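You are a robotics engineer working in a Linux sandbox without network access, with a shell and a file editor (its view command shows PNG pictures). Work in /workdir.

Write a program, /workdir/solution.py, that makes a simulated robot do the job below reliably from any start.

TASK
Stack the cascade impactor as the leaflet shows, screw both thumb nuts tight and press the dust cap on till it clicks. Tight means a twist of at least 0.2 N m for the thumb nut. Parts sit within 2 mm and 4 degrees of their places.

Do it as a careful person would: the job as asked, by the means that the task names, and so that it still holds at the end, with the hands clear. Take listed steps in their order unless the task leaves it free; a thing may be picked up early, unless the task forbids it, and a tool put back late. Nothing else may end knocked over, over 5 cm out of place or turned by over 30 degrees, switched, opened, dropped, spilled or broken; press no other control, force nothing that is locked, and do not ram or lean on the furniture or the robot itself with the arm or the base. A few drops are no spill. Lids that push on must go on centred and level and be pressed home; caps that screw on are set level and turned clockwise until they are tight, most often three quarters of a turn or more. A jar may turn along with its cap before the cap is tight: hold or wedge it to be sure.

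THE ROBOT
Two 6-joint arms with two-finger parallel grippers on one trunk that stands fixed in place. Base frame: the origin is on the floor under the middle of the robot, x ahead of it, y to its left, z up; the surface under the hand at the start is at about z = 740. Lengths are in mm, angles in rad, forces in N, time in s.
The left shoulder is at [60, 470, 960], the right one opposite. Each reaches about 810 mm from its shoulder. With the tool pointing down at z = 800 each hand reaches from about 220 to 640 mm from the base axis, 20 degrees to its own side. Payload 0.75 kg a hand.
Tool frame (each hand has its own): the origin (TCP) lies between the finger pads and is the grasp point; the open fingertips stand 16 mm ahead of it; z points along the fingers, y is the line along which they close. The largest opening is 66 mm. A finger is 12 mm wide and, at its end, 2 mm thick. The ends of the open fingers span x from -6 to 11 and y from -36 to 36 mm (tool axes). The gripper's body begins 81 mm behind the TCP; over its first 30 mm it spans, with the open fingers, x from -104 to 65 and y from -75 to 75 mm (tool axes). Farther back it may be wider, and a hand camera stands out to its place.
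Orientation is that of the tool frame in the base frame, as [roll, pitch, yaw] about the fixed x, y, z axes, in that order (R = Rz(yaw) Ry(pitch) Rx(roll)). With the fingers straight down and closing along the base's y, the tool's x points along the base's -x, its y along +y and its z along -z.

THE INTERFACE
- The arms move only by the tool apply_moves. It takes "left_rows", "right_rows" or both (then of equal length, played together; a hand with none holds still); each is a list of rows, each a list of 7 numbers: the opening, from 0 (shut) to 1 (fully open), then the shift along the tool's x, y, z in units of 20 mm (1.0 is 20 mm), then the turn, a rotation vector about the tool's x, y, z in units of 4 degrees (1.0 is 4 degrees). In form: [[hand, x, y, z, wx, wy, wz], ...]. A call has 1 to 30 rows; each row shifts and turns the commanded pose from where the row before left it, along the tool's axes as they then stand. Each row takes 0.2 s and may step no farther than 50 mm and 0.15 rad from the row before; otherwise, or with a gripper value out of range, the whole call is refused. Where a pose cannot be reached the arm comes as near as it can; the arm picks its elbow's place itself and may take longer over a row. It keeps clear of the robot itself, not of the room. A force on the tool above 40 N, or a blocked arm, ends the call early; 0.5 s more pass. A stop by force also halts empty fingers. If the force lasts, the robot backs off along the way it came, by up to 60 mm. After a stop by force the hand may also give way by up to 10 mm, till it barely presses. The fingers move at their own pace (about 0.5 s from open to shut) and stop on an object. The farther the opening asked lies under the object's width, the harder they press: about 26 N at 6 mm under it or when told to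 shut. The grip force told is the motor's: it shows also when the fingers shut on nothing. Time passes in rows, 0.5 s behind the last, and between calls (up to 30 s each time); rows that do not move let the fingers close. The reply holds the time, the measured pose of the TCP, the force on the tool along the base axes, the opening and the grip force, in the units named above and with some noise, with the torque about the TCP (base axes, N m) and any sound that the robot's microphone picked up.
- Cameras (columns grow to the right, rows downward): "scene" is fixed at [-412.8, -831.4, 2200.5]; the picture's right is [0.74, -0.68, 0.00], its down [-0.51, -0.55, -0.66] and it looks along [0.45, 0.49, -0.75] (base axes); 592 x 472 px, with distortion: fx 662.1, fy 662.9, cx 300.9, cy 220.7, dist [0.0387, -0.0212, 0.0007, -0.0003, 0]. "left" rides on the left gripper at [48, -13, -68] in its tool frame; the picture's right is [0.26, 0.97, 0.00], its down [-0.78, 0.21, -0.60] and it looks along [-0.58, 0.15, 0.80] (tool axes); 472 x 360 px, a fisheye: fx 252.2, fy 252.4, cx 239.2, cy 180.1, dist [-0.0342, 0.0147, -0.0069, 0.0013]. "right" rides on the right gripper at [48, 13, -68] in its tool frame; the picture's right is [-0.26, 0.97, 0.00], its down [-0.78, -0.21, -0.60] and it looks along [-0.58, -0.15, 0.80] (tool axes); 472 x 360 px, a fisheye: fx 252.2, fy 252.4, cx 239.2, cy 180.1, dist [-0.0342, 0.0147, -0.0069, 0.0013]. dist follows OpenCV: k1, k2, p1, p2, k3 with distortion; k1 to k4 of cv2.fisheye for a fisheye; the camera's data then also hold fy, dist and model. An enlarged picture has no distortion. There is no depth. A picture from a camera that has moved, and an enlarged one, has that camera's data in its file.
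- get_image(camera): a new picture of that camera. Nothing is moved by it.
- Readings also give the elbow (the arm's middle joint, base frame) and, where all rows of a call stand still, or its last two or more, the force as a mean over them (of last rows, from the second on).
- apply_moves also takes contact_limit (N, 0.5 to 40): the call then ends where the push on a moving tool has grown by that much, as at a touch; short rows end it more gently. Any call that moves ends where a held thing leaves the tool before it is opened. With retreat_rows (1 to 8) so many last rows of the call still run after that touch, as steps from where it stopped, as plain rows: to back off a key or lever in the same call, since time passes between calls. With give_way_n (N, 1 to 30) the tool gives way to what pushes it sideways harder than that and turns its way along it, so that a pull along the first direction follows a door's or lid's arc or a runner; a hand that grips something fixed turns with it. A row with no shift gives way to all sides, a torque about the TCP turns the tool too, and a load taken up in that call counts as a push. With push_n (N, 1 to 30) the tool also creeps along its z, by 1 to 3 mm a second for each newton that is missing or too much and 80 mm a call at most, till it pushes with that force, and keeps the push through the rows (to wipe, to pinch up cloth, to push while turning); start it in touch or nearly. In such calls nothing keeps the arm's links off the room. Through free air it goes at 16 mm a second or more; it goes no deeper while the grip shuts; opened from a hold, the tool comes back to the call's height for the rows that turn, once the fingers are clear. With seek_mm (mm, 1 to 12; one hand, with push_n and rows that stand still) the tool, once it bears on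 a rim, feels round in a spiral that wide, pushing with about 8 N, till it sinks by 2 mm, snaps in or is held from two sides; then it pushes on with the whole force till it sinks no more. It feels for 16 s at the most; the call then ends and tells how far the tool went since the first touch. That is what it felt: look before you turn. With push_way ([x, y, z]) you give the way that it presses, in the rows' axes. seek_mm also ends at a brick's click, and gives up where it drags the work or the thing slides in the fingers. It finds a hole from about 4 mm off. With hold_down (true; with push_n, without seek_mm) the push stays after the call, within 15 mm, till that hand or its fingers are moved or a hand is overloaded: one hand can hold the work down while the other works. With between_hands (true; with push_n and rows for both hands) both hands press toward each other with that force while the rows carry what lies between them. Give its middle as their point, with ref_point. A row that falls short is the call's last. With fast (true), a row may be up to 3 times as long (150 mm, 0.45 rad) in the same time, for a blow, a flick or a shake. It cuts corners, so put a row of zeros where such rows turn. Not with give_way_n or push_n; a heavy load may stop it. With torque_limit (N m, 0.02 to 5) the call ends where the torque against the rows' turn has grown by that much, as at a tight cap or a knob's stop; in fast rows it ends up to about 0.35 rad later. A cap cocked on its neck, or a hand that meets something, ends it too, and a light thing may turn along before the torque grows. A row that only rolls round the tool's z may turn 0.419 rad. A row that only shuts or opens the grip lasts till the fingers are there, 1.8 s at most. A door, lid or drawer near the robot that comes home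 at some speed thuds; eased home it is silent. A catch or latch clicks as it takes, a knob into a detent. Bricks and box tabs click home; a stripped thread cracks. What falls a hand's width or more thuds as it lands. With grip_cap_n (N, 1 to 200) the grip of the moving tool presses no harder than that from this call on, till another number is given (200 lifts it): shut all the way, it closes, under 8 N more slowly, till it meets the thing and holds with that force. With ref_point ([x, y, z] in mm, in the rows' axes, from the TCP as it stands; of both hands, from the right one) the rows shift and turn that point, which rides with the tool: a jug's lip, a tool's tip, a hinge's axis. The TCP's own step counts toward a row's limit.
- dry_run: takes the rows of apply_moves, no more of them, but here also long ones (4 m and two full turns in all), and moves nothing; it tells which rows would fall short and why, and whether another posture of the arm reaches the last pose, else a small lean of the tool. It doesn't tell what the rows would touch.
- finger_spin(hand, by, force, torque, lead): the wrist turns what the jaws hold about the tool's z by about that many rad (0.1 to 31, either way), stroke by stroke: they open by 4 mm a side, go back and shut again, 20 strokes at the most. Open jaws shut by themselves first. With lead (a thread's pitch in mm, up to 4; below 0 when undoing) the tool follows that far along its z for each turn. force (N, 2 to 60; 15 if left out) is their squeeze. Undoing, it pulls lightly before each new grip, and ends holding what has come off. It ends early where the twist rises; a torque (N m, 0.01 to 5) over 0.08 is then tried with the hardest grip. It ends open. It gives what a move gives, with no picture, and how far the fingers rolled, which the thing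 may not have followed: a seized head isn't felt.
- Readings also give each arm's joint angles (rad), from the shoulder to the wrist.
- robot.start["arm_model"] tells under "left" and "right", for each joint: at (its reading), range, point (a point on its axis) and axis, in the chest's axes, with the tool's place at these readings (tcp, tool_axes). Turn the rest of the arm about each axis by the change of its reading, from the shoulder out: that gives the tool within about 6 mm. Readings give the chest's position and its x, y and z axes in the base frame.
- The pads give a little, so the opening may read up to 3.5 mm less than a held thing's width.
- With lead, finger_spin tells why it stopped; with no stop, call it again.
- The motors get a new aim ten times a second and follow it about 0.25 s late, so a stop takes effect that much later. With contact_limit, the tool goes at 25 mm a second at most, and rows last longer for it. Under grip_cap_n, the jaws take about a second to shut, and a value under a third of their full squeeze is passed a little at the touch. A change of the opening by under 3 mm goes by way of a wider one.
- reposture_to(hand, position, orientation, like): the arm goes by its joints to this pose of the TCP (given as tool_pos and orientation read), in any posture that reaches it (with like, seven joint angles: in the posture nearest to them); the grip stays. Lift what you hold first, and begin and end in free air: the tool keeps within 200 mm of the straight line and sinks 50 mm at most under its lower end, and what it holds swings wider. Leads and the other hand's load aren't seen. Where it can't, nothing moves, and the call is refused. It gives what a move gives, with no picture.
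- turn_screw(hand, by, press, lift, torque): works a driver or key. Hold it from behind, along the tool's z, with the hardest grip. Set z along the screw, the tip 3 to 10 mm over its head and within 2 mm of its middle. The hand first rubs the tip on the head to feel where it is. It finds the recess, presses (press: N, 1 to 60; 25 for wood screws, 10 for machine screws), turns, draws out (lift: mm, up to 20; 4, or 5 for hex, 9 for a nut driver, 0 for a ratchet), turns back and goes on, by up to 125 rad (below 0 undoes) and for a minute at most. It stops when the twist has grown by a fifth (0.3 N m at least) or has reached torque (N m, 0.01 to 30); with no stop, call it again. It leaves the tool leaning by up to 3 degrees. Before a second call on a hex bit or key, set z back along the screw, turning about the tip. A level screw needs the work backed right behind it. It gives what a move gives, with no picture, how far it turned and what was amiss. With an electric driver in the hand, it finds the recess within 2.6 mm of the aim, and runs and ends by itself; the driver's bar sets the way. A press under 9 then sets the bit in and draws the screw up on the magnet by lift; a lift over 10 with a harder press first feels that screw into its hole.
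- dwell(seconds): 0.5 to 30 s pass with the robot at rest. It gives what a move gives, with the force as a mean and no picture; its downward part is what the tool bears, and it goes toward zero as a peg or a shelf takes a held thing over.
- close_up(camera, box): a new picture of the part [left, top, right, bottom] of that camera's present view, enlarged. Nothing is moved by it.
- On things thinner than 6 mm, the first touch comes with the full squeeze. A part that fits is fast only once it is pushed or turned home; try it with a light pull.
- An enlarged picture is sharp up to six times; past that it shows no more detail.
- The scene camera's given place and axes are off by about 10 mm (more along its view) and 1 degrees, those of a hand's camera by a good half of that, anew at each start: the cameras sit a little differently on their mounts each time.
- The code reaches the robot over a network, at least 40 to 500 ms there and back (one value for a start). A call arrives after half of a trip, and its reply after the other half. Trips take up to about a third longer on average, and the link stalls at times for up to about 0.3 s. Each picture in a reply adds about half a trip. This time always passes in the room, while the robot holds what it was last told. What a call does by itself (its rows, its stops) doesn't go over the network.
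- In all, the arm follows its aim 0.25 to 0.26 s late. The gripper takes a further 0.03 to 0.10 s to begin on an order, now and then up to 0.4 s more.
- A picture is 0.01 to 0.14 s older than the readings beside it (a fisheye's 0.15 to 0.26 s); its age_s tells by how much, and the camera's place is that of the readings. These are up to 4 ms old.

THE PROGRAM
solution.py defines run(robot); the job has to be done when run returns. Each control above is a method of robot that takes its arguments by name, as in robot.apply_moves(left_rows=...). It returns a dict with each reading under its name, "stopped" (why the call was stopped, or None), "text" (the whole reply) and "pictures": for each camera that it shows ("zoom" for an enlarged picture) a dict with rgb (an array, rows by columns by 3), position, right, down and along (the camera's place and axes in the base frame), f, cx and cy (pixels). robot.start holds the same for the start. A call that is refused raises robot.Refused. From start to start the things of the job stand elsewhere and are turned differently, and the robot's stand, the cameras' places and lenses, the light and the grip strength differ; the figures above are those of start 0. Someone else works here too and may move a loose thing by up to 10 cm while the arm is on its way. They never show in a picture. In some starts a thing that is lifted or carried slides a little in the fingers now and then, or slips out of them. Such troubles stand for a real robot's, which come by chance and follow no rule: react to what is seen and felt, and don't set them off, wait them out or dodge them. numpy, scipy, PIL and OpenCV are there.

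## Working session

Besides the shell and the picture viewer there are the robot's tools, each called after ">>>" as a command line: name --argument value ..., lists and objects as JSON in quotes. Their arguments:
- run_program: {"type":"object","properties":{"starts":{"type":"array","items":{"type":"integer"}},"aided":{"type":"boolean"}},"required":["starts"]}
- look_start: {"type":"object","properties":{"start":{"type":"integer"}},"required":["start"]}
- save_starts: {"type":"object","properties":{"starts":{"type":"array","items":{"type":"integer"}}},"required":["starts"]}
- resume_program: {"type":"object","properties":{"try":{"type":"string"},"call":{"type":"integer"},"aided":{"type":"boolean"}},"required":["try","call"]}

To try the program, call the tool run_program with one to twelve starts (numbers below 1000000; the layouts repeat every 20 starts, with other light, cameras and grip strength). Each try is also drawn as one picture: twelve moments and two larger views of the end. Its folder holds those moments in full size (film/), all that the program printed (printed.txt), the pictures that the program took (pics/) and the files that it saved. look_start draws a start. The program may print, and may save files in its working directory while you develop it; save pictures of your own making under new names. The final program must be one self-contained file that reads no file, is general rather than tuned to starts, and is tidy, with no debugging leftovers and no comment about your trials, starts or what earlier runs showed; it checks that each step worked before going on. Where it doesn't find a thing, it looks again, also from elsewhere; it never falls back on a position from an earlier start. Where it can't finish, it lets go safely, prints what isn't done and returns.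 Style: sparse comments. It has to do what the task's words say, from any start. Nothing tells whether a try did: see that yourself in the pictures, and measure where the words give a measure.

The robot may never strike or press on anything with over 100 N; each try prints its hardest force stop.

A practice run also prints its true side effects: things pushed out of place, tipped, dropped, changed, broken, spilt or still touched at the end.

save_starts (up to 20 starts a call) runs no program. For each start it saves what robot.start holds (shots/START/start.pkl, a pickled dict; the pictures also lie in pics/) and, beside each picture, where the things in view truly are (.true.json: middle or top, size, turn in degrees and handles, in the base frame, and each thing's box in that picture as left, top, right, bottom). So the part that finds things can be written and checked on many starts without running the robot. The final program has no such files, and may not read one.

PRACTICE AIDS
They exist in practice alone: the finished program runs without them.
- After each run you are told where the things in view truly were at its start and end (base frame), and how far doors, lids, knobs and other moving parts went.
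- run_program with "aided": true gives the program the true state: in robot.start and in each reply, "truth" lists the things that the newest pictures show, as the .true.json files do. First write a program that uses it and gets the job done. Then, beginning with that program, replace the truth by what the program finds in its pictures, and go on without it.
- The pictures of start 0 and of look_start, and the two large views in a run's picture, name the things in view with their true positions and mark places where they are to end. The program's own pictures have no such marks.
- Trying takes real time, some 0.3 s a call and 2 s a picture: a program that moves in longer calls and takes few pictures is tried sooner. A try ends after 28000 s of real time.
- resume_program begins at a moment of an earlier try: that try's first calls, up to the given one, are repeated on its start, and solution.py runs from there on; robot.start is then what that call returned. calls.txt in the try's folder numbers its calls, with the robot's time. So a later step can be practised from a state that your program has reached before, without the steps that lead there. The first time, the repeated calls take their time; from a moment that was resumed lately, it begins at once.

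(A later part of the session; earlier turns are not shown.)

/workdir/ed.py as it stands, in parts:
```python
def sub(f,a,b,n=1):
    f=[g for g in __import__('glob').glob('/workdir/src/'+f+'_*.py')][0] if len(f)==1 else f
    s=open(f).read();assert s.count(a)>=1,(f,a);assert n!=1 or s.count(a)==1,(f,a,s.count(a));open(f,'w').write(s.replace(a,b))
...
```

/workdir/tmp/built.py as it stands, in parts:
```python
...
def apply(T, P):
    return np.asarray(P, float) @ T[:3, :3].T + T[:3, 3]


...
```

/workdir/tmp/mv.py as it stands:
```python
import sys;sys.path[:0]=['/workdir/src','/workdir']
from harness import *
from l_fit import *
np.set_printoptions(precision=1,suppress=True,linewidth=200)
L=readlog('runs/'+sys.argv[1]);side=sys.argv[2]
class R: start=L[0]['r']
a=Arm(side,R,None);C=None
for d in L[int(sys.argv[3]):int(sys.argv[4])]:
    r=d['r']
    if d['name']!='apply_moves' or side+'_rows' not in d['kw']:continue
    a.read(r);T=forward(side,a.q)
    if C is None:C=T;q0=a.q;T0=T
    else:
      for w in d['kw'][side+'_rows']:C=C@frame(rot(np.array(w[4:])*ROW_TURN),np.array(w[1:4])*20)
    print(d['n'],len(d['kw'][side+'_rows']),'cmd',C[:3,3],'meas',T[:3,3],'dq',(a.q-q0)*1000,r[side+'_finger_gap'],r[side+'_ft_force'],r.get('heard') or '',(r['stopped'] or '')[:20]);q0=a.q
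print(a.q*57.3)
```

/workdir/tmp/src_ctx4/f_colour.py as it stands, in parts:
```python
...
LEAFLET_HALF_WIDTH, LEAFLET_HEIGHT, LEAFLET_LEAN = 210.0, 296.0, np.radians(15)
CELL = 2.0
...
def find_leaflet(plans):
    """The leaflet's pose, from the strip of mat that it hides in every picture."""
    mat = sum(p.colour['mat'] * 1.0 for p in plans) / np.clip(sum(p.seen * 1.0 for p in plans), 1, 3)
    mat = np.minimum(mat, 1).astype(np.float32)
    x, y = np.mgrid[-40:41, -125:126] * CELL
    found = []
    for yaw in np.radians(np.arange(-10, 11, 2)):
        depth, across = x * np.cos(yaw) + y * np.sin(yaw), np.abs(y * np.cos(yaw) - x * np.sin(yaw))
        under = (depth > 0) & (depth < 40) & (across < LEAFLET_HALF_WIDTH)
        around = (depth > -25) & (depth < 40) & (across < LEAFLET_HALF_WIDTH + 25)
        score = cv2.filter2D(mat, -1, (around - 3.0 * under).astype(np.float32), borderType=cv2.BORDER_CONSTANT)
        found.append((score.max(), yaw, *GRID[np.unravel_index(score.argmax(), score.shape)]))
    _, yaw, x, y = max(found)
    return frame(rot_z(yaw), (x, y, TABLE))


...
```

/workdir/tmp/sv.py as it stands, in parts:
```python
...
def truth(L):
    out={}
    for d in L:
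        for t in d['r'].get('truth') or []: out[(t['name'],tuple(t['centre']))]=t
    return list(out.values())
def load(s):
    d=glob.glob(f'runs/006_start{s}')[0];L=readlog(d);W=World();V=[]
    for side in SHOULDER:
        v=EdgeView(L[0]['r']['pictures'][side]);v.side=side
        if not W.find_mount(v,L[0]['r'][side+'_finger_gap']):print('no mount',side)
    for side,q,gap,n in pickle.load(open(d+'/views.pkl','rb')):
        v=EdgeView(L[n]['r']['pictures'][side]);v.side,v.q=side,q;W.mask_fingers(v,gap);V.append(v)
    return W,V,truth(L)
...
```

View /workdir/tmp/a.png

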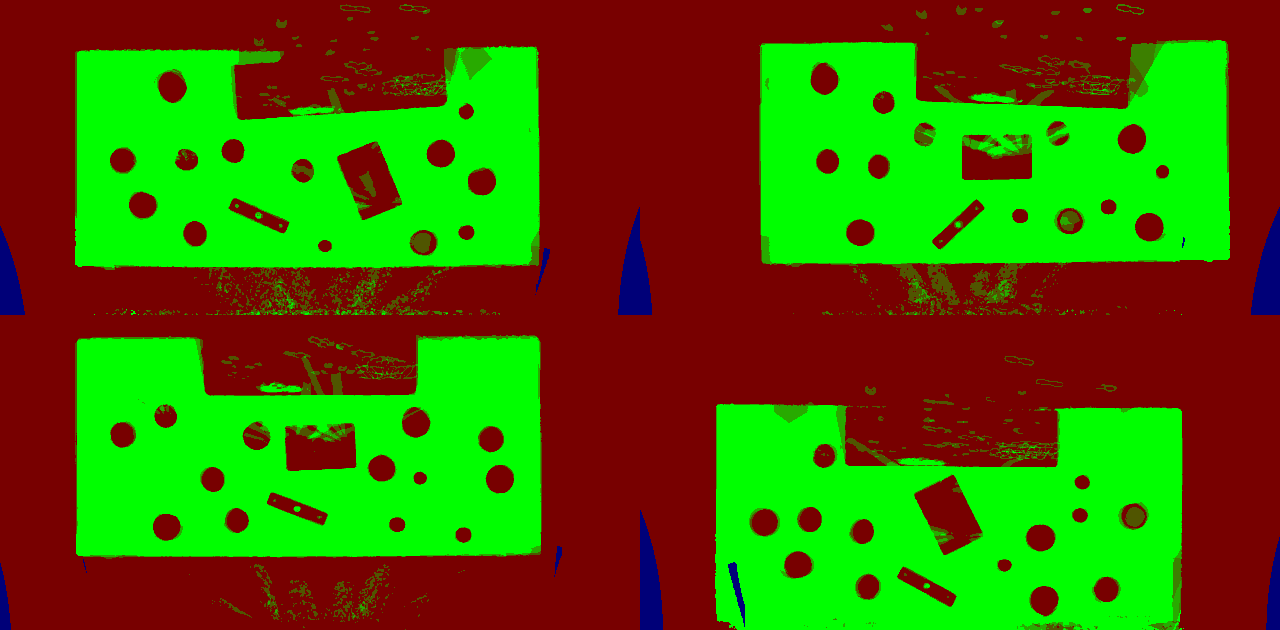

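```bash
cd /workdir; export OMP_NUM_THREADS=1; cat ed.py; python - <<'E'
from ed import *
sub('f',"np.mgrid[-40:41, -125:126] * CELL","np.mgrid[-65:66, -145:146] * CELL")
sub('f',"under = (depth > 0) & (depth < 40) & (across < LEAFLET_HALF_WIDTH)","under = (depth > 0) & (depth < 80) & (across < LEAFLET_HALF_WIDTH)")
sub('f',"around = (depth > -25) & (depth < 40) & (across < LEAFLET_HALF_WIDTH + 25)","around = (depth > -25) & (depth < 80) & (across < LEAFLET_HALF_WIDTH + 70)")
sub('f',"around - 3.0 * under","around - 2.0 * under")
E
cat > tmp/lf4.py <<'E'
import sys,glob;sys.path[:0]=['/workdir/src','/workdir']
from harness import *
from f_colour import *
from types import SimpleNamespace as S
TR=pickle.load(open('tmp/truth.pkl','rb'))
for f in sorted(glob.glob('tmp/plans_*')):
    P=[S(seen=p[0],colour={'mat':p[1]}) for p in pickle.load(open(f,'rb'))]
    L=find_leaflet(P);k=int(f.split('start')[1][:-4])%20
    t=[t for t in TR[k] if 'leaflet' in t['name']][0]
    print(f,(apply(L,(57.5,0,0))-t['centre'])[:2].round(),round(np.degrees(np.arctan2(L[1,0],L[0,0]))-t['yaw']-90))
E
python tmp/lf4.py
```

```text
def sub(f,a,b,n=1):
    f=[g for g in __import__('glob').glob('/workdir/src/'+f+'_*.py')][0] if len(f)==1 else f
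    s=open(f).read();assert s.count(a)>=1,(f,a);assert n!=1 or s.count(a)==1,(f,a,s.count(a));open(f,'w').write(s.replace(a,b))
def between(f,a,z,b):
    "replaces from the start of a up to the start of z"
    f=__import__('glob').glob('/workdir/src/'+f+'_*.py')[0]
    s=open(f).read();assert s.count(a)==1,(a,s.count(a));i=s.index(a);j=s.index(z,i);open(f,'w').write(s[:i]+b+s[j:])
tmp/plans_021_start0.pkl [-6.  2.] -1
tmp/plans_021_start1.pkl [-6. -2.] 0
tmp/plans_021_start2.pkl [-2.  6.] 0
tmp/plans_021_start3.pkl [ 2. -3.] -1
tmp/plans_021_start4.pkl [-14.   4.] 0
tmp/plans_021_start6.pkl [ -2. -13.] 1
tmp/plans_024_start10.pkl [1. 3.] 0
tmp/plans_024_start11.pkl [2. 0.] 0
tmp/plans_024_start13.pkl [ 2. -2.] 0
tmp/plans_024_start14.pkl [2. 2.] 0
tmp/plans_024_start15.pkl [-2. -3.] 0
tmp/plans_024_start16.pkl [-10.   0.] 0
tmp/plans_024_start18.pkl [-8. -2.] 0
tmp/plans_024_start19.pkl [  0. -12.] 0
tmp/plans_024_start2.pkl [ 0. -2.] 0
tmp/plans_024_start3.pkl [-0. -5.] -1
tmp/plans_024_start5.pkl [-0. -2.] 0
tmp/plans_024_start7.pkl [-4.  2.] 0
```

```bash
cd /workdir; grep -n "== thumb\|SETBACK\|screw\|review\|found" runs/024_start11/out.txt | cut -c1-330; awk '/== thumb/{f=1} f' runs/024_start11/out.txt | grep -v "turned\|look\|load" | cut -c1-200 | head -70
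```

```text
252:352 == thumb nut right [2.1 0.2 1. ] [-90.  288.2   0.    0.    0.1]
256:362 SETBACK right arm: stopped in row 10 (right hand): the held thing left the tool; the commanded pose is now the measured one
257:394 review [('dust cap', 1), ('base', 7), ('thumb nut', 0), ('thumb nut', 4)] lost ['dust cap', 'thumb nut']
258:394 found [('dust cap', True, array([ 263.2, -333.9,    0. ])), ('thumb nut', True, array([ 473.5, -245.1,   -0. ]))]
259:395 == thumb nut right [2.4 0.5 1. ] [-130.   288.2    0.     0.     0.6]
276:420 screw right [   0.  -202.5 -352.5]
298:457 SETBACK the fingers missed the thumb nut
299:490 review [('dust cap', 2), ('base', 6), ('thumb nut', 0), ('thumb nut', 3)] lost ['thumb nut']
300:490 found [('thumb nut', True, array([ 481.3, -297. ,    0. ]))]
301:491 == thumb nut right [1.9 0.  1. ] [  0.  383.9   0.    0.    0.1]
303:493 SETBACK the thumb nut is not where it was
304:525 review [('dust cap', 2), ('base', 6), ('thumb nut', 0), ('thumb nut', 3)] lost ['thumb nut']
305:525 found [('thumb nut', True, array([ 461.4, -246.6,   -0. ]))]
306:526 == thumb nut right [2.1 0.2 1. ] [-40.  373.3   0.    0.    0.6]
308:528 SETBACK the thumb nut is not where it was
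309:560 review [('dust cap', 1), ('base', 7), ('thumb nut', 0), ('thumb nut', 4)] lost ['dust cap', 'thumb nut']
310:560 found [('dust cap', True, array([ 264.6, -337.7,   -0. ])), ('thumb nut', True, array([ 453.6, -229.3,    0. ]))]
311:561 == thumb nut right [2.  0.1 1. ] [-40.  373.2   0.    0.    0.7]
313:563 SETBACK the thumb nut is not where it was
314:595 review [('dust cap', 2), ('base', 6), ('thumb nut', 0), ('thumb nut', 3)] lost ['thumb nut']
315:595 found [('thumb nut', True, array([ 481.5, -299.1,   -0. ]))]
316:596 == thumb nut right [1.9 0.  1. ] [  0.  383.3   0.    0.    0.1]
318:598 SETBACK the thumb nut is not where it was
319:630 review [('dust cap', 2), ('base', 6), ('thumb nut', 0), ('thumb nut', 3)] lost ['thumb nut']
320:630 found [('thumb nut', True, array([ 466.8, -262.2,    0. ]))]
321:631 == thumb nut right [1.9 0.1 1. ] [-30.  373.2   0.    0.    0.4]
323:633 SETBACK the thumb nut is not where it was
352 == thumb nut right [2.1 0.2 1. ] [-90.  288.2   0.    0.    0.1]
360 at grip [-1.1 -0.3 -0.1 -0.  -0.   2.5]
362 SETBACK right arm: stopped in row 10 (right hand): the held thing left the tool; the commanded pose is now the measured one
394 review [('dust cap', 1), ('base', 7), ('thumb nut', 0), ('thumb nut', 4)] lost ['dust cap', 'thumb nut']
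394 found [('dust cap', True, array([ 263.2, -333.9,    0. ])), ('thumb nut', True, array([ 473.5, -245.1,   -0. ]))]
395 == thumb nut right [2.4 0.5 1. ] [-130.   288.2    0.     0.     0.6]
402 at grip [ 0.2 -0.5 -0.  -0.9 -0.3 -2.3]
409 sight 0.82 120 [-0.3  0.  -0.1 -0.  -0.  -0.6]
409 sight 0.46 109 [-0.1  0.1 -0.2 -0.   0.  -0.4]
416 above [-0.9  1.8 15.  15.4 -9.7  1.6] [-0.8  1.6 -1.6]
417 down [  0.4   2.4   8.5  18.2 -11.9   4. ] [2.5 3.9 3.6]
419 seat [ 1.2 -1.6  4.7] [-1.4  1.5]
420 screw right [   0.  -202.5 -352.5]
424 nut [ 2.2 -2.3 -1.4] [ 2.  -2.  -8.4] [-3.4  2.8  7.2 -2.  -2.9 -3.1]
438 nut [ 0.8 -0.7 -4.8] [  0.7  -0.4 -11.8] [-1.   7.1  4.8 -0.6 -2.2 -1. ]
452 nut [-0.4 -0.9 -4.9] [ -1.4  -0.7 -11.9] [ 4.6  6.4  5.1  1.3 -2.5  3.1]
457 SETBACK the fingers missed the thumb nut
490 review [('dust cap', 2), ('base', 6), ('thumb nut', 0), ('thumb nut', 3)] lost ['thumb nut']
490 found [('thumb nut', True, array([ 481.3, -297. ,    0. ]))]
491 == thumb nut right [1.9 0.  1. ] [  0.  383.9   0.    0.    0.1]
493 SETBACK the thumb nut is not where it was
525 review [('dust cap', 2), ('base', 6), ('thumb nut', 0), ('thumb nut', 3)] lost ['thumb nut']
525 found [('thumb nut', True, array([ 461.4, -246.6,   -0. ]))]
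526 == thumb nut right [2.1 0.2 1. ] [-40.  373.3   0.    0.    0.6]
528 SETBACK the thumb nut is not where it was
560 review [('dust cap', 1), ('base', 7), ('thumb nut', 0), ('thumb nut', 4)] lost ['dust cap', 'thumb nut']
560 found [('dust cap', True, array([ 264.6, -337.7,   -0. ])), ('thumb nut', True, array([ 453.6, -229.3,    0. ]))]
561 == thumb nut right [2.  0.1 1. ] [-40.  373.2   0.    0.    0.7]
563 SETBACK the thumb nut is not where it was
595 review [('dust cap', 2), ('base', 6), ('thumb nut', 0), ('thumb nut', 3)] lost ['thumb nut']
595 found [('thumb nut', True, array([ 481.5, -299.1,   -0. ]))]
596 == thumb nut right [1.9 0.  1. ] [  0.  383.3   0.    0.    0.1]
598 SETBACK the thumb nut is not where it was
630 review [('dust cap', 2), ('base', 6), ('thumb nut', 0), ('thumb nut', 3)] lost ['thumb nut']
630 found [('thumb nut', True, array([ 466.8, -262.2,    0. ]))]
631 == thumb nut right [1.9 0.1 1. ] [-30.  373.2   0.    0.    0.4]
633 SETBACK the thumb nut is not where it was
```

```bash
cd /workdir; export OMP_NUM_THREADS=1; cat tr.py; python tr.py 024_start11 350 460 | cut -c1-200 | head -70; awk '$1>=402 && $1<=457' runs/024_start11/out.txt | cut -c1-170; python tmp/mv.py 024_start11 right 410 460
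```

```text
# tr.py RUN : changes of the truth over a try
import sys;sys.path.insert(0,'/workdir')
from show import *
L=readlog(rundir(sys.argv[1]));seen=set();lo=int(sys.argv[2]) if len(sys.argv)>2 else 29;hi=int(sys.argv[3]) if len(sys.argv)>3 else 1e9
only=sys.argv[4] if len(sys.argv)>4 else ''
for d in L:
    out=[]
    for t in d['r'].get('truth') or []:
        k=(t['name'],tuple(t['centre']),t.get('yaw'),t.get('tilt'))
        if k not in seen and abs(t['centre'][1])<600 and only in t['name']:out.append(f"{t['name'][:8]} {[int(x) for x in t['centre']]} y{t.get('yaw'):.0f} t{t.get('tilt')}")
        seen.add(k)
    if out and lo<=d['n']<=hi:print(d['n'],' | '.join(out))
361 thumb nu [425, -238, 748] y24 t0
362 thumb nu [469, -245, 747] y136 t180
403 thumb nu [469, -245, 748] y136 t180
404 thumb nu [470, -245, 784] y136 t180
406 thumb nu [339, -99, 1008] y-165 t173
408 thumb nu [382, -80, 953] y-166 t173
410 thumb nu [407, -72, 936] y-165 t173
411 thumb nu [406, -71, 934] y-166 t172
412 thumb nu [406, -71, 932] y-165 t172
414 impactor [390, -24, 835] y-72 t0 | collecti [391, -25, 794] y93 t0 | jet stag [391, -25, 806] y33 t0 | collecti [391, -24, 844] y101 t0 | jet stag [391, -25, 831] y-14 t0 | collecti [391, -25, 869
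415 impactor [391, -24, 835] y-72 t0 | collecti [391, -24, 794] y93 t0 | collecti [391, -25, 868] y42 t0 | jet stag [391, -24, 856] y84 t0 | yoke bar [391, -24, 913] y108 t0 | thumb nu [405, -71, 931]
417 yoke bar [391, -24, 913] y108 t1 | thumb nu [406, -70, 925] y-166 t179
418 thumb nu [406, -70, 925] y-166 t180
429 collecti [392, -25, 794] y93 t0 | jet stag [392, -25, 831] y-15 t0 | jet stag [392, -25, 856] y84 t0 | jet stag [391, -25, 881] y-25 t0 | yoke bar [391, -25, 913] y108 t0
430 thumb nu [407, -70, 925] y164 t180
431 yoke bar [391, -24, 913] y107 t0 | thumb nu [407, -69, 925] y135 t180
432 thumb nu [407, -70, 925] y113 t180
433 thumb nu [407, -69, 926] y90 t180
434 thumb nu [407, -70, 925] y67 t180
435 thumb nu [407, -70, 925] y46 t180
437 thumb nu [406, -70, 925] y46 t179
440 jet stag [392, -25, 881] y-25 t0 | yoke bar [391, -23, 913] y108 t2 | thumb nu [406, -69, 925] y46 t178
441 thumb nu [406, -69, 925] y46 t180
443 thumb nu [406, -69, 925] y47 t180
444 thumb nu [406, -70, 925] y17 t180
445 thumb nu [406, -70, 925] y-11 t180
446 thumb nu [405, -70, 925] y-34 t180
447 thumb nu [405, -70, 925] y-56 t180
448 jet stag [392, -25, 806] y32 t0 | thumb nu [405, -70, 925] y-79 t180
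449 thumb nu [405, -70, 925] y-101 t180
451 impactor [390, -24, 835] y-72 t1 | filter h [391, -25, 783] y75 t1 | collecti [391, -25, 794] y93 t1 | jet stag [391, -25, 807] y32 t1 | collecti [390, -25, 844] y101 t1 | jet stag [391, -25, 831]
453 collecti [391, -25, 844] y101 t0 | jet stag [391, -25, 831] y-15 t0 | collecti [390, -26, 868] y42 t0 | jet stag [390, -25, 856] y84 t0 | jet stag [390, -25, 881] y-25 t0 | inlet co [389, -25, 913
454 jet stag [389, -25, 881] y-25 t1 | inlet co [389, -25, 913] y-97 t1
455 jet stag [389, -25, 856] y84 t1 | collecti [391, -26, 819] y100 t1 | yoke bar [389, -25, 914] y108 t2 | thumb nu [404, -71, 926] y-102 t178
456 jet stag [390, -25, 831] y-15 t1 | jet stag [388, -26, 881] y-25 t1 | yoke bar [388, -25, 914] y108 t3 | thumb nu [403, -71, 926] y-102 t177
457 impactor [386, -24, 834] y-76 t0 | filter h [386, -25, 783] y71 t0 | collecti [386, -25, 794] y88 t0 | jet stag [386, -25, 806] y28 t0 | collecti [385, -25, 843] y96 t0 | jet stag [386, -25, 831] 
460 impactor [385, -24, 834] y-77 t0 | filter h [385, -25, 783] y70 t0 | jet stag [385, -25, 831] y-19 t0 | collecti [385, -25, 868] y37 t0 | collecti [385, -26, 819] y95 t0 | jet stag [385, -25, 881]
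402 at grip [ 0.2 -0.5 -0.  -0.9 -0.3 -2.3]
405 load [0.4, 0.54, 0.56] [ 1.1  1.9 -6.4  0.5 -6.6  0. ] 26.3
405 look right [] 1 [-0.   0.1  0.1  0.1  0.2 -0.6]
407 load [0.53, 0.52, 0.55] [ 0.6  0.1 -1.3  0.6 -0.6  0.1] 26.3
407 look right [] 2 [-0.1  0.3  0.6 -0.1 -0.1 -0.6]
409 load [0.53, 0.53, 0.53] [ 0.3  0.1 -0.4  0.2  0.6  0. ] 26.3
409 look right [] 1 [ 0.   0.1  0.1 -2.3  1.  -0.1]
409 sight 0.82 120 [-0.3  0.  -0.1 -0.  -0.  -0.6]
409 sight 0.46 109 [-0.1  0.1 -0.2 -0.   0.  -0.4]
416 above [-0.9  1.8 15.  15.4 -9.7  1.6] [-0.8  1.6 -1.6]
417 down [  0.4   2.4   8.5  18.2 -11.9   4. ] [2.5 3.9 3.6]
419 look right [] 1 [ 0.1 -0.  -0.1  0.5 -0.4 -0. ]
419 load [0.51, 0.45, 0.56] [ 0.2 -0.4  2.8  0.2 -2.3  0. ] 31.1
419 seat [ 1.2 -1.6  4.7] [-1.4  1.5]
420 screw right [   0.  -202.5 -352.5]
424 look right [] 2 [-0.  -0.2  0.1  2.1  0.5 -0.7]
424 load [0.18, 0.66, 0.65] [ 2.9  1.3  8.4 -0.2  6.3  0. ] 36.3
424 nut [ 2.2 -2.3 -1.4] [ 2.  -2.  -8.4] [-3.4  2.8  7.2 -2.  -2.9 -3.1]
430 turned [-2.8 -2.4 -1.3] [  7. -10.   2.]
431 turned [1.8 1.7 4.9] [-5. 16.  2.]
432 turned [-3.5 -3.1 -1.9] [ 12. -15.   3.]
433 turned [-1.8 -0.2 -0.1] [-3.  2.  1.]
434 turned [-1.6 -0.3  1. ] [-7. 13.  0.]
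435 turned [0.8 1.5 0.8] [-10.  14.   2.]
438 look right [] 2 [ 0.2 -0.  -0.1  0.6  0.8  0.8]
438 load [0.42, 0.65, 0.64] [ 1.   0.3  3.4  1.   2.4 -0. ] 36.3
438 nut [ 0.8 -0.7 -4.8] [  0.7  -0.4 -11.8] [-1.   7.1  4.8 -0.6 -2.2 -1. ]
444 turned [-0.6 -1.4  0.5] [-4. -5. -2.]
445 turned [5.9 3.7 6.4] [-17.  16.   1.]
446 turned [-0.5 -1.1 -0.6] [  2. -11.   0.]
447 turned [-1.  -1.5  0.4] [ 17. -12.   5.]
448 turned [-1.3 -1.4  0.2] [ 14. -14.   0.]
449 turned [1.1 0.9 1.6] [12.  7. -3.]
452 look right [] 2 [ 0.4  0.1 -0.2 -0.7  3.1  0.9]
452 load [0.6, 0.6, 0.57] [-0.1  1.   0.1  1.3  1.2  0. ] 34.4
452 nut [-0.4 -0.9 -4.9] [ -1.4  -0.7 -11.9] [ 4.6  6.4  5.1  1.3 -2.5  3.1]
457 SETBACK the fingers missed the thumb nut
410 11 cmd [409.7 -80.9 947.6] meas [409.7 -80.9 947.6] dq [0. 0. 0. 0. 0. 0.] 26.3 [3.6, 3.8, 1.2]  
411 6 cmd [409.7 -80.9 942.1] meas [409.1 -79.9 945.6] dq [  0.1  -5.5  16.8   5.8 -20.5  -1.7] 26.3 [-0.7, 0.3, -0.6]  
412 5 cmd [409.9 -81.1 941.6] meas [409.1 -79.7 944. ] dq [ 0.6 -0.   5.4 -0.7 -7.1 -1.8] 26.3 [1.3, 2.1, -1.2]  
413 5 cmd [409.9 -81.6 941.1] meas [408.8 -79.8 943.4] dq [ 2.5 -3.   7.  -5.7 -6.8  0.1] 26.3 [1.5, 3.7, -0.5]  
414 5 cmd [409.9 -82.3 940.5] meas [407.4 -80.2 944.6] dq [ 1.2 -2.9  0.9  0.5  5.4 -2.7] 26.3 [-2.8, 0.0, -3.3]  
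415 5 cmd [410.2 -82.8 939.5] meas [408. -80. 943.] dq [-1.1 -0.3  6.1  1.5 -9.8  0.2] 26.3 [0.2, 1.8, -0.7]  
416 5 cmd [410.4 -83.5 939. ] meas [407.7 -80.2 942.7] dq [ 0.  -0.7  2.2  0.3 -0.7  1.8] 26.3 [-0.8, 1.6, -1.6]  
417 10 cmd [410.3 -83.5 928.8] meas [409.  -79.6 936.2] dq [ -1.3   6.2  11.3   1.1 -20.7  -5.8] 26.3 [2.5, 3.9, 3.6]  
418 2 cmd [410.3 -83.5 928.8] meas [409.6 -81.1 935.3] dq [-1.  -0.7  4.  -4.7 -1.3  2.5] 31.1 [-0.1, 0.7, 0.9]  
420 7 cmd [410.6 -83.5 950.8] meas [408.5 -83.3 952.5] dq [ -0.   -3.1 -53.1  -4.5  74.1   8.7] 31.1 [4.4, 4.3, 1.0]  
422 30 cmd [407.8 -74.5 956.1] meas [407.3 -76.1 961. ] dq [   35.3    60.7  -135.9   -64.2   120.9 -2719.3] 36.3 [-2.8, -3.8, 0.6]  
423 17 cmd [407.6 -75.3 964.7] meas [405.9 -74.9 964.8] dq [   13.1    21.3   -49.9   -25.1    50.2 -1224.4] 36.3 [-0.7, -1.5, -1.0]  
426 10 cmd [408.9 -76.7 932.2] meas [409.7 -79.  935.6] dq [ -8.7   5.   88.7  -4.9 -90.3  -6.8] 36.3 [-4.7, -4.8, -1.9]  
427 5 cmd [408.  -75.6 932.1] meas [407.5 -76.3 934.5] dq [ 6.   5.5 -6.1  1.4  3.3  6.8] 36.3 [-3.8, -4.1, -1.3]  
428 5 cmd [407.8 -75.2 932.6] meas [407.6 -74.9 934.6] dq [ 1.9  1.9 -3.8 -0.8 -1.6  1. ] 36.3 [-1.6, -1.7, 0.4]  
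429 2 cmd [407.8 -75.2 932.6] meas [407.2 -74.5 934.6] dq [ 1.1  0.2 -0.3 -0.   0.1 -0.9] 25.9 [0.7, 1.8, 0.3]  
430 7 cmd [408.9 -73.9 932.6] meas [408.7 -73.7 934.5] dq [ -2.    8.  -13.9   2.4   6.4 519.9] 25.9 [-2.8, -2.4, -1.3]  
431 6 cmd [410.6 -73.2 932.5] meas [409.1 -73.  934.4] dq [  0.8   6.5 -11.3  -1.4   7.6 522.8] 25.9 [1.8, 1.7, 4.9]  
432 6 cmd [411.9 -73.3 932.4] meas [409.9 -73.1 934.4] dq [ -0.2   4.3  -7.6  -2.9   5.5 390.5] 25.9 [-3.5, -3.1, -1.9]  
433 6 cmd [413.  -74.  932.4] meas [410.2 -73.2 935.2] dq [ -0.4   1.1  -4.6  -0.3   4.2 393.1] 25.9 [-1.8, -0.2, -0.1]  
434 6 cmd [413.9 -75.  932.3] meas [410.6 -73.8 934.3] dq [ -2.1  -1.8   6.1   2.2  -5.5 392.8] 25.9 [-1.6, -0.3, 1.0]  
435 6 cmd [414.3 -76.2 932.2] meas [410.7 -74.7 934.3] dq [ -1.3   0.    0.1   0.    3.  387.8] 25.9 [0.8, 1.5, 0.8]  
436 2 cmd [414.3 -76.2 932.2] meas [412.6 -75.4 934.1] dq [-2.7  0.6 -0.5 -2.4 -3.2  1.6] 35.9 [0.9, 2.5, 1.9]  
437 24 cmd [407.8 -75.2 932.6] meas [412.7 -80.3 932.7] dq [   -7.4   -21.9    43.7     2.9   -27.7 -2605.5] 36.3 [1.3, -0.8, -2.7]  
440 6 cmd [405.7 -73.1 929.3] meas [410.6 -75.8 932.7] dq [  9.5   7.2 -12.9  -2.4   3.7   2.6] 36.3 [4.6, 3.9, 6.3]  
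441 6 cmd [404.4 -72.3 929.6] meas [406.8 -75.2 932.9] dq [ 5.1 -8.7 14.8  2.8 -5.1 -1. ] 35.9 [-3.0, -2.6, -1.1]  
442 5 cmd [404.2 -71.9 929.6] meas [404.5 -72.4 933.4] dq [ 5.   2.2 -5.7  4.6  3.1  3.6] 35.9 [0.3, -0.2, 0.4]  
443 2 cmd [404.2 -71.9 929.6] meas [404.5 -72.3 933.4] dq [ 0.8 -0.3  0.5 -1.8 -0.9  1. ] 25.9 [0.4, 0.5, 0.6]  
444 7 cmd [405.3 -70.5 929.6] meas [405.6 -71.2 933.4] dq [ -0.5   7.5 -13.4   0.7   6.2 523.6] 25.9 [-0.6, -1.4, 0.5]  
445 7 cmd [406.9 -69.9 929.5] meas [407.8 -70.5 933.1] dq [ -0.2   7.6 -12.6  -5.6   3.1 524.9] 25.5 [5.9, 3.7, 6.4]  
446 6 cmd [408.2 -70.  929.4] meas [409.4 -70.3 933.3] dq [ -2.1   4.7  -9.2   0.    3.5 388.6] 25.5 [-0.5, -1.1, -0.6]  
447 6 cmd [409.4 -70.6 929.4] meas [410.9 -71.2 933.5] dq [ -3.5   2.4  -5.    0.6   3.6 392.2] 25.5 [-1.0, -1.5, 0.4]  
448 6 cmd [410.3 -71.6 929.3] meas [412.1 -72.8 933.4] dq [ -2.3  -1.2   2.6  -3.7  -0.6 392.8] 25.5 [-1.3, -1.4, 0.2]  
449 6 cmd [410.6 -72.9 929.2] meas [412.9 -74.6 933.1] dq [ -3.5  -3.7   7.6   0.3  -3.8 385.8] 25.5 [1.1, 0.9, 1.6]  
450 2 cmd [410.6 -72.9 929.2] meas [412.2 -73.8 933.2] dq [ 0.4  1.1 -2.3  4.2  1.7  0.1] 35.5 [1.0, 1.1, 0.8]  
451 25 cmd [404.2 -71.9 929.6] meas [410.5 -77.3 930.3] dq [   -0.4   -15.9    38.2    -4.1   -21.6 -2603.2] 34.4 [1.2, -0.6, -2.3]  
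454 6 cmd [401.  -71.8 930.3] meas [409.2 -77.6 930.5] dq [  0.8  -9.2  15.7   1.8 -11.    3.8] 37.0 [3.1, -0.5, -1.9]  
455 6 cmd [399.8 -71.1 931. ] meas [409.2 -77.7 931.1] dq [ 0.8  0.5 -2.8 -2.5  3.6  1. ] 36.6 [8.5, 5.1, 0.8]  
456 6 cmd [399.3 -70.9 931.6] meas [408.7 -77.8 931.5] dq [ 0.6 -2.   2.2  0.  -0.2  0.6] 36.6 [7.7, 4.0, -0.3]  
457 2 cmd [399.3 -70.9 931.6] meas [410.2 -80.4 931. ] dq [-4.7  0.   1.8 -2.   2.7 -7.5] 21.1 [6.5, 2.6, 3.8]  
459 2 cmd [399.3 -70.9 931.6] meas [410.2 -80.4 931. ] dq [0. 0. 0. 0. 0. 0.] 21.1 [6.5, 1.8, 2.3]  
[  48.7   38.1   57.4   -1.6   86.5 -110.2]
```

```bash
cd /workdir; export OMP_NUM_THREADS=1; grep -c "left the tool" runs/0*/out.txt | grep -v ":0"; echo; grep -n "== thumb\|SETBACK\|screw\|review\|found\|shove" runs/024_start13/out.txt | cut -c1-200 | head -40;  python tr.py 024_start13 29 2000 thumb | awk 'NR<45' | cut -c1-100 | paste -sd' ' | sed 's/thumb nu //g'
```

```text
runs/021_start0/out.txt:1
runs/024_start11/out.txt:1

222:290 == thumb nut right [2.5 0.2 1.3] [-10.  390.2  12.    0.    1.7]
224:292 SETBACK the thumb nut is not where it was
225:324 review [('dust cap', 2), ('base', 8), ('thumb nut', 0), ('thumb nut', 2)] lost ['thumb nut']
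226:324 found [('thumb nut', True, array([ 333.4, -192.7,   -0. ]))]
227:325 == thumb nut right [3.  0.3 1.3] [-40.  390.   12.    0.    2.6]
244:350 screw right [  10.  -232.5 -382.5]
327:525 shove [27.9 40.2  0.6] [ 2.3 -9.7  4.1]
328:527 shove [37.  72.9  0.4] [  2.4 -11.8   6.5]
330:531 == thumb nut right [3.3 2.1 0.3] [40.   0.  25.   0.   2.2]
332:533 SETBACK the thumb nut is not where it was
333:565 review [('dust cap', 4), ('base', 6), ('thumb nut', 1)] lost ['thumb nut']
334:565 found [('thumb nut', True, array([501.3,  -2.9,  -0. ]))]
335:566 == thumb nut right [6.2 4.9 0.2] [-180.   150.   -20.    -6.3    2.9]
344:588 == thumb nut left [3.6 0.6 2. ] [-60.  315.9  24.    0.    0.1]
345:588 SETBACK no free way for the left arm
346:618 review [('dust cap', 3), ('base', 7), ('thumb nut', 8)] lost []
347:618 found []
348:619 == thumb nut left [3.6 0.6 2. ] [-60.  316.1  24.    0.    0.1]
349:619 SETBACK no free way for the left arm
350:649 review [('dust cap', 2), ('base', 8), ('thumb nut', 6)] lost []
351:649 found []
352:650 == thumb nut left [3.6 0.7 2. ] [-60.  316.1  24.    0.    0.1]
353:650 SETBACK no free way for the left arm
354:680 review [('dust cap', 4), ('base', 6), ('thumb nut', 6)] lost []
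355:680 found []
356:681 == thumb nut left [3.6 0.6 2. ] [-60.  316.1  24.    0.    0.1]
357:681 SETBACK no free way for the left arm
358:711 review [('dust cap', 3), ('base', 7), ('thumb nut', 8)] lost []
359:711 found []
360:712 == thumb nut left [3.7 0.7 2. ] [-60.  316.1  24.    0.    0.1]
361:712 SETBACK no free way for the left arm
362:742 review [('dust cap', 2), ('base', 8), ('thumb nut', 6)] lost []
363:742 found []
364:743 == thumb nut left [3.6 0.6 2. ] [-60.  316.1  24.    0.    0.1]
365:743 SETBACK no free way for the left arm
367:751 shove [ 18.1 -33.1  -1.4] [-2.2 11.3  4.4]
368:753 shove [ 27.3 -62.3  -1.4] [-2.  11.7  1.4]
291 [329, -194, 747] y90 t0 333 [329, -194, 748] y90 t2 334 [329, -194, 786] y90 t1 336 [435, -96, 1014] y160 t2 338 [423, -50, 962] y160 t2 340 [410, -28, 945] y160 t2 341 [411, -27, 940] y160 t2 343 [410, -28, 937] y160 t2 344 [409, -28, 939] y160 t2 345 [411, -28, 940] y160 t2 347 [410, -28, 932] y161 t0 358 [410, -28, 932] y160 t0 359 [410, -28, 932] y10 t0 367 [411, -28, 932] y10 t0 368 [411, -28, 931] y-139 t0 377 [411, -28, 931] y72 t0 385 [411, -29, 931] y71 t0 386 [411, -29, 930] y-78 t0 393 [412, -29, 930] y-79 t0 394 [412, -29, 930] y132 t0 403 [412, -29, 929] y-17 t0 409 [412, -29, 929] y-166 t0 415 [412, -29, 928] y46 t0 421 [412, -29, 928] y-100 t0 428 [412, -29, 927] y111 t0 434 [412, -29, 927] y-38 t0 441 [412, -29, 926] y172 t0 447 [413, -29, 926] y172 t0 448 [413, -29, 926] y142 t0 449 [413, -29, 926] y112 t0 450 [413, -29, 926] y90 t0 451 [413, -29, 926] y67 t0 452 [413, -29, 926] y45 t0 453 [413, -29, 926] y22 t0 462 [413, -29, 926] y-8 t0 463 [413, -29, 926] y-38 t0 464 [413, -29, 925] y-60 t0 465 [413, -29, 925] y-83 t0 466 [413, -29, 925] y-105 t0 467 [413, -30, 925] y-128 t0 474 [413, -30, 925] y-158 t0 475 [413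, -30, 925] y173 t0 476 [413, -30, 925] y151 t0 477 [413, -30, 925] y142 t0
```

```bash
cd /workdir; export OMP_NUM_THREADS=1; grep "== thumb\|SETBACK\|screw\|review\|found\| nut \[\|wring\|NOT" runs/024_start14/out.txt | cut -c1-150 | head -50
```

```text
31 SETBACK the filter holder is not where it was
63 review [('red stage', 2), ('blue stage', 6), ('yellow stage', 2), ('filter holder', 0), ('green stage', 3), ('yoke bar', 5), ('dust cap', 7), ('bas
63 found [('filter holder', True, array([ 487.8, -436.6,   -0. ]))]
379 == thumb nut left [2.8 0.4 1.9] [-70.  303.7  24.    0.    0.1]
402 screw right [  20.  -247.5 -367.5]
407 nut [-0.4  0.1  8. ] [-0.4  0.3  1. ] [-0.1  1.9 -0.5  3.3 -2.  -2.9]
414 nut [ 0.  -0.3  7.3] [0.3 0.2 0.3] [-0.5 -0.5  1.9  3.6 -4.4 -5.3]
423 nut [-0.1 -0.1  6.8] [ 0.2  0.4 -0.2] [-0.5  3.1  4.6  2.5 -6.9 -5.6]
432 nut [ 0.  -0.2  6.3] [-0.  -0.3 -0.7] [-0.3  1.9  7.9  1.9 -8.9 -5.5]
439 nut [-0.  -0.2  5.8] [ 0.2  0.3 -1.2] [ -0.4   1.   10.    1.9 -10.   -6.1]
445 nut [ 0.2 -0.3  5.4] [ 0.3 -0.3 -1.6] [ -0.4   1.   10.    1.9 -10.   -6.1]
453 nut [-0.1 -0.6  5.1] [ 0.5  0.  -1.9] [-0.2  2.2  7.6  1.9 -7.6 -5. ]
462 nut [ 0.1 -0.5  4.6] [ 0.4 -0.2 -2.4] [-0.1  2.1  5.5  1.6 -3.1 -2.9]
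471 nut [ 0.2 -0.8  4. ] [ 0.4 -0.2 -3. ] [-0.9  5.3  8.8  1.3 -7.3 -4.5]
480 nut [ 0.4 -0.1  3.4] [ 0.1 -0.5 -3.6] [ 0.3  7.   6.6  1.4 -6.3 -2.6]
489 nut [ 0.2 -0.3  2.8] [ 0.6  0.  -4.2] [-0.1  5.9  5.9  1.9 -2.8 -2.1]
498 nut [ 0.1 -0.3  2.3] [ 0.1 -0.6 -4.7] [ 0.3  7.7  2.1  1.7 -0.6 -1.9]
504 nut [ 0.2 -0.4  2.2] [ 0.6 -0.1 -4.8] [ 0.3  7.7  2.1  1.7 -0.6 -1.9]
515 nut [ 0.2 -0.9  2.2] [ 0.6 -0.6 -4.8] [ 0.5 10.  -0.3  1.4  1.8 -0.9]
528 nut [ 0.3 -0.6  1.4] [ 0.5 -0.8 -5.6] [-0.   9.   1.3  1.6  1.3  0.1]
541 nut [ 0.1 -0.6  1.1] [ 0.2 -1.1 -5.9] [-0.4  7.8  1.1  1.2  1.2 -0.4]
554 nut [ 0.3 -0.4  0.6] [ 0.3 -1.2 -6.4] [-0.7  8.7 -0.8  1.7  2.7 -0.4]
567 nut [ 0.3 -0.6  0.3] [ 0.5 -1.4 -6.7] [ 0.1  7.7 -2.   0.3  3.6 -0.3]
578 nut [ 0.2 -0.8  0.1] [ 0.2 -1.9 -6.9] [-0.4  7.8 -0.9  1.   2.4 -1.3]
587 nut [ 0.2 -0.4 -0.1] [ 0.  -1.6 -7.1] [-0.8  9.1  0.6  1.1  0.1 -2.7]
598 wring [ 0.  3. 64. 66. 74. 81.]
601 BASE NOT SEEN
601 SETBACK the base is not where it was
634 review [('dust cap', 6), ('base', 3), ('thumb nut', 4), ('thumb nut', 0)] lost ['thumb nut']
634 found [('thumb nut', False, array([ 353.9, -125.4,   -0. ]))]
634 screw right [  20.  -262.5 -352.5]
638 SETBACK the thumb nut is not seen on its stud
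671 review [('dust cap', 7), ('base', 6), ('thumb nut', 5), ('thumb nut', 0)] lost ['thumb nut']
671 found [('thumb nut', False, array([ 353.9, -125.5,   -0. ]))]
671 screw right [  20.  -262.5 -352.5]
675 SETBACK the thumb nut is not seen on its stud
708 review [('dust cap', 6), ('base', 7), ('thumb nut', 5), ('thumb nut', 0)] lost ['thumb nut']
708 found [('thumb nut', False, array([ 353.9, -125.5,   -0. ]))]
708 screw left [ 20.   -7.5 -97.5]
712 nut [-8.7  8.5 15.1] [-8.5  8.5  8.1] [0. 0. 0. 0. 0. 0.]
717 SETBACK the fingers missed the thumb nut
750 review [('dust cap', 6), ('base', 6), ('thumb nut', 4), ('thumb nut', 0)] lost ['thumb nut']
750 found [('thumb nut', False, array([ 353.9, -125.5,   -0. ]))]
750 screw left [ 20.   -7.5 -97.5]
754 SETBACK the thumb nut is not seen on its stud
787 review [('dust cap', 7), ('base', 6), ('thumb nut', 5), ('thumb nut', 0)] lost ['thumb nut']
787 found [('thumb nut', False, array([ 353.9, -125.5,   -0. ]))]
787 screw left [ 20.   -7.5 -97.5]
791 SETBACK the thumb nut is not seen on its stud
824 review [('dust cap', 6), ('base', 7), ('thumb nut', 5), ('thumb nut', 0)] lost ['thumb nut']
```

```bash
cd /workdir; export OMP_NUM_THREADS=1; awk '$1>=567 && $1<=601' runs/024_start14/out.txt | grep -v look | cut -c1-130;  python tmp/mv.py 024_start14 right 578 602;  python tr.py 024_start14 560 640 impactor | paste -sd' ';  python tr.py 024_start14 560 640 thumb | paste -sd' '| sed 's/thumb nu //g'; cat src/d_shapes.py | sed -n 120,182p
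```

```text
567 load [0.84, 0.84, 0.81] [ 0.7 -0.1  0.1 -0.6  1.1  0.2] 36.5
567 nut [ 0.3 -0.6  0.3] [ 0.5 -1.4 -6.7] [ 0.1  7.7 -2.   0.3  3.6 -0.3]
571 turned [-0.6 -0.4  1.7] [15.  5.  4.]
572 turned [2.7 1.9 5.2] [ 1. 39.  4.]
573 turned [1.5 1.2 0.6] [ 9. 21. -2.]
574 turned [-1.5 -5.  -0.2] [ 35. -14.   5.]
575 turned [-2.9 -6.2 -0.5] [ 28. -17.  15.]
578 load [0.83, 0.84, 0.84] [ 0.8  0.1 -0.1 -0.9  0.9  0.3] 36.5
578 nut [ 0.2 -0.8  0.1] [ 0.2 -1.9 -6.9] [-0.4  7.8 -0.9  1.   2.4 -1.3]
583 turned [-2.  -1.1  1. ] [ 18. -14.  16.]
584 turned [2.  2.8 3.2] [ 9. -7. 29.]
587 load [0.83, 0.83, 0.83] [ 0.5  0.   0.  -0.2  0.9  0.1] 35.5
587 nut [ 0.2 -0.4 -0.1] [ 0.  -1.6 -7.1] [-0.8  9.1  0.6  1.1  0.1 -2.7]
598 wring [ 0.  3. 64. 66. 74. 81.]
601 BASE NOT SEEN
601 SETBACK the base is not where it was
580 5 cmd [430.5 -22.7 941.3] meas [430.5 -22.7 941.3] dq [0. 0. 0. 0. 0. 0.] 36.5 [0.4, 0.5, 0.6]  
581 5 cmd [430.7 -22.7 941. ] meas [430.9 -23.  940.6] dq [-1.   1.6 -0.7  0.4  0.4 -4.1] 36.5 [-2.9, -2.9, -0.9]  
582 2 cmd [430.7 -22.7 941. ] meas [431.1 -22.9 940.6] dq [-0.1  1.4 -2.6 -0.   1.2  0.3] 25.5 [-3.2, -2.3, 0.4]  
583 6 cmd [431.  -22.4 939. ] meas [431.1 -20.6 938.9] dq [  42.2 -146.2  269.8 -106.8 -277.8  503. ] 26.0 [-2.0, -1.1, 1.0]  
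584 5 cmd [431.8 -22.7 938.2] meas [432.6 -21.2 937.8] dq [  45.7  -44.3   80.3 -147.9  -99.8  460.3] 25.5 [2.0, 2.8, 3.2]  
585 2 cmd [431.8 -22.7 938.2] meas [432.1 -21.7 937.6] dq [-0.2 -1.   2.   0.8  1.4 33.8] 35.5 [0.6, 0.9, 0.6]  
586 11 cmd [430.7 -22.7 941. ] meas [431.5 -24.6 939.1] dq [ -89.9  186.  -337.3  252.7  368.4 -995.2] 35.5 [-5.6, -5.5, -1.6]  
589 5 cmd [430.2 -22.2 941.1] meas [429.5 -22.  940.2] dq [  4.6   7.1 -16.4   2.9  10.8   2.3] 35.5 [-7.3, -6.6, -2.1]  
590 5 cmd [430.7 -22.4 941.5] meas [431.  -21.7 938.7] dq [ -0.8   8.5 -11.4  -2.    3.2   2.3] 35.5 [0.5, 1.1, -0.1]  
591 5 cmd [430.7 -22.7 942. ] meas [431.5 -22.2 938.1] dq [-0.7 -1.5  4.5 -1.6 -3.7 -2.4] 35.5 [6.9, 5.7, 1.7]  
592 1 cmd [430.7 -22.6 941.8] meas [431.9 -22.4 930.2] dq [ -0.3  -5.5  36.7  -0.5 -33.9  45. ] 35.5 [10.1, 9.5, 0.7]  
593 1 cmd [430.7 -22.5 941.6] meas [432.6 -23.  930.1] dq [  1.3 -23.7  44.   -7.5 -39.9  45. ] 35.5 [7.9, 6.9, 0.5]  
594 2 cmd [430.7 -22.5 941.6] meas [428.7 -22.7 930.3] dq [ 5.8  0.  -1.9 -2.6 13.1 -9.2] 26.0 [-2.5, -1.0, -1.9]  
595 1 cmd [430.7 -22.4 941.4] meas [428.5 -22.6 929.9] dq [  4.3 -13.7  25.3 -11.  -24.    7. ] 26.2 [5.5, 5.3, 1.9]  
596 1 cmd [430.7 -22.4 941.2] meas [427.7 -20.5 929.8] dq [  5.5 -17.6  33.6  -4.1 -37.7  56. ] 26.5 [7.3, 6.7, 0.8]  
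597 1 cmd [430.8 -22.3 941. ] meas [427.2 -20.2 929.7] dq [  5.6 -14.8  26.3 -12.6 -26.1  29.3] 26.5 [7.5, 7.3, 0.7]  
598 1 cmd [430.8 -22.3 940.8] meas [425.8 -19.4 929.4] dq [  8.  -16.1  29.4 -14.4 -29.   55.9] 26.8 [6.7, 6.8, 1.2]  
599 2 cmd [430.8 -22.3 940.8] meas [429.7 -20.8 929.5] dq [ -6.5  -1.4   3.2   0.5 -10.3  69.3] 36.0 [8.4, 7.6, 0.9]  
600 7 cmd [430.7 -22.7 942. ] meas [430.9 -23.4 940.9] dq [ -23.5   83.8 -189.4   49.5  188.7 -297.4] 36.0 [-4.5, -5.5, -2.5]  
[ 44.1  47.2  41.   18.3  86.9 -65. ]
574 impactor [403, 25, 834] y-57 t0 583 impactor [403, 25, 835] y-57 t0 594 impactor [407, 33, 834] y-67 t0 596 impactor [409, 36, 834] y-70 t0 597 impactor [409, 36, 834] y-71 t0 598 impactor [409, 37, 834] y-73 t0
560 [429, -15, 926] y-83 t0 561 [429, -15, 926] y-105 t0 562 [429, -15, 926] y-128 t0 563 [429, -15, 925] y-150 t0 564 [429, -15, 925] y-173 t0 571 [429, -15, 925] y158 t0 572 [429, -15, 925] y135 t0 573 [429, -15, 925] y112 t0 574 [429, -16, 925] y90 t0 575 [429, -16, 925] y68 t0 583 [429, -16, 925] y53 t0 594 [426, -12, 925] y41 t0 596 [425, -10, 925] y38 t0 598 [424, -9, 925] y36 t0

    def __init__(self, gap):
        self.half = max(gap, 0) / 2

    def corner(self, section, x, y, side):
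        row = FINGER[section]
        return row[1 + x], side * (self.half + row[3 + y]), FINGERTIP - row[0]

    def sections(self, side):
        return np.array([[self.corner(k, x, y, side) for x in (0, 1) for y in (0, 1)] for k in range(len(FINGER))])

    def edges(self, eye):
        lines = (((0, 1, 0), (0, 0, 0)), ((0, 0, 0), (3, 0, 0)), ((0, 1, 1), (2, 1, 1)))
        return np.vstack([segment(self.corner(*a, side), self.corner(*b, side), spacing=1.0)
                          for side in (-1, 1) for a, b in lines])

    def hides(self, P, D, reach):
        return np.zeros(len(P), bool)


class SolidFingers(Fingers):
    def hides(self, P, D, reach):
        t = np.maximum(reach[:, None] - np.arange(15, 125, 3.0), 0)
        X = P[:, None] + t[..., None] * D[:, None]
        s, y = FINGERTIP - X[..., 2], np.abs(X[..., 1]) - self.half
        x0, x1, y0, y1 = (np.interp(s, FINGER[:, 0], FINGER[:, k]) for k in range(1, 5))
        return ((s > -1) & (X[..., 0] > x0 - 1) & (X[..., 0] < x1 + 1) & (y > y0 - 0.3) & (y < y1 + 1)).any(1)


def unhidden(solids, P, eye):
    reach = np.linalg.norm(eye - P, axis=1)
    D = (eye - P) / reach[:, None]
    return ~np.any([s.hides(P, D, reach) for s in solids], 0)


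def ring(h, marks=()):
    return [Turned([(0, 0), (19.5, 0), (20.5, 1), (20.5, SPIGOT), (24.5, SPIGOT), (25, SPIGOT + 0.5), (25, h - 0.5),
                    (24.5, h), (22.2, h), (21, h - 1.2), (21, h - 5.5), (0, h - 5.5)],
                   [(24.9, h - 0.4, 1), (24.9, SPIGOT + 0.4, 0.7), (22.2, h, 0.5), (21, h - 1.2, 0.5),
                    (21, h - 5.5, 0.3), *[(r, h - 5.5, 1) for r in marks]])]


SPIGOT, CUP_TOP, TUBE_TOP = 5.0, 40.0, 201.0
ROD_OFFSET, ROD_SHOULDER, ROD_TOP = 48.0, 169.0, 189.0
RODS = [Turned([(0, 14), (6.5, 14), (6.5, ROD_SHOULDER), (3.9, ROD_SHOULDER), (3.9, ROD_TOP - 1), (3, ROD_TOP),
                (0, ROD_TOP)], [(6.5, 14, 1), (6.5, ROD_SHOULDER, 1), (3.3, ROD_TOP, 1)], (s * ROD_OFFSET, 0))
        for s in (-1, 1)]
SHAPES = {
    'filter': ring(16, [18]),
    'plate': ring(16, [13.5]),
    'stage': ring(19),
    'cone': [Turned([(0, 0), (19.5, 0), (20.5, 1), (20.5, SPIGOT), (25, SPIGOT), (25, 14.2), (19, 17.5), (13, 20.7),
                     (7, 24), (7, 54), (6, 55), (0, 55)], [(25, SPIGOT, 0.7), (25, 14.2, 1), (6.7, 54.3, 1)])],
    'nut': [Turned([(4.3, 0), (7.9, 0), (7.9, 5.8), (13.4, 5.8), (13.3, 14.2), (12.6, 15), (4.3, 15)],
                   [(12.8, 14.96, 1), (4.3, 15, 1.5), (13.4, 6.1, 0.7), (7.9, 0, 1)])],
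    'cap': [Turned([(0, 0), (10, 0), (10, 13.8), (8.8, 15), (0, 15)],
                   [(10, 0, 1), (9.8, 14.2, 0.7), (9.2, 15.1, 0.4)])],
    'yoke': [Slab(124, 26, 9, [(-ROD_OFFSET, 5.5), (0, 8.7), (ROD_OFFSET, 5.5)])],
    'base': [Slab(139.8, 89.8, 13.6),
             Turned([(0, 13), (25, 13), (25, CUP_TOP - 0.5), (24.5, CUP_TOP), (22.2, CUP_TOP), (21, CUP_TOP - 1.2),
                     (21, CUP_TOP - 5.5), (0, CUP_TOP - 5.5)],
                    [(25, 14, 1), (24.9, CUP_TOP - 0.4, 1), (21.3, CUP_TOP - 1, 0.3)]), *RODS],
}
```

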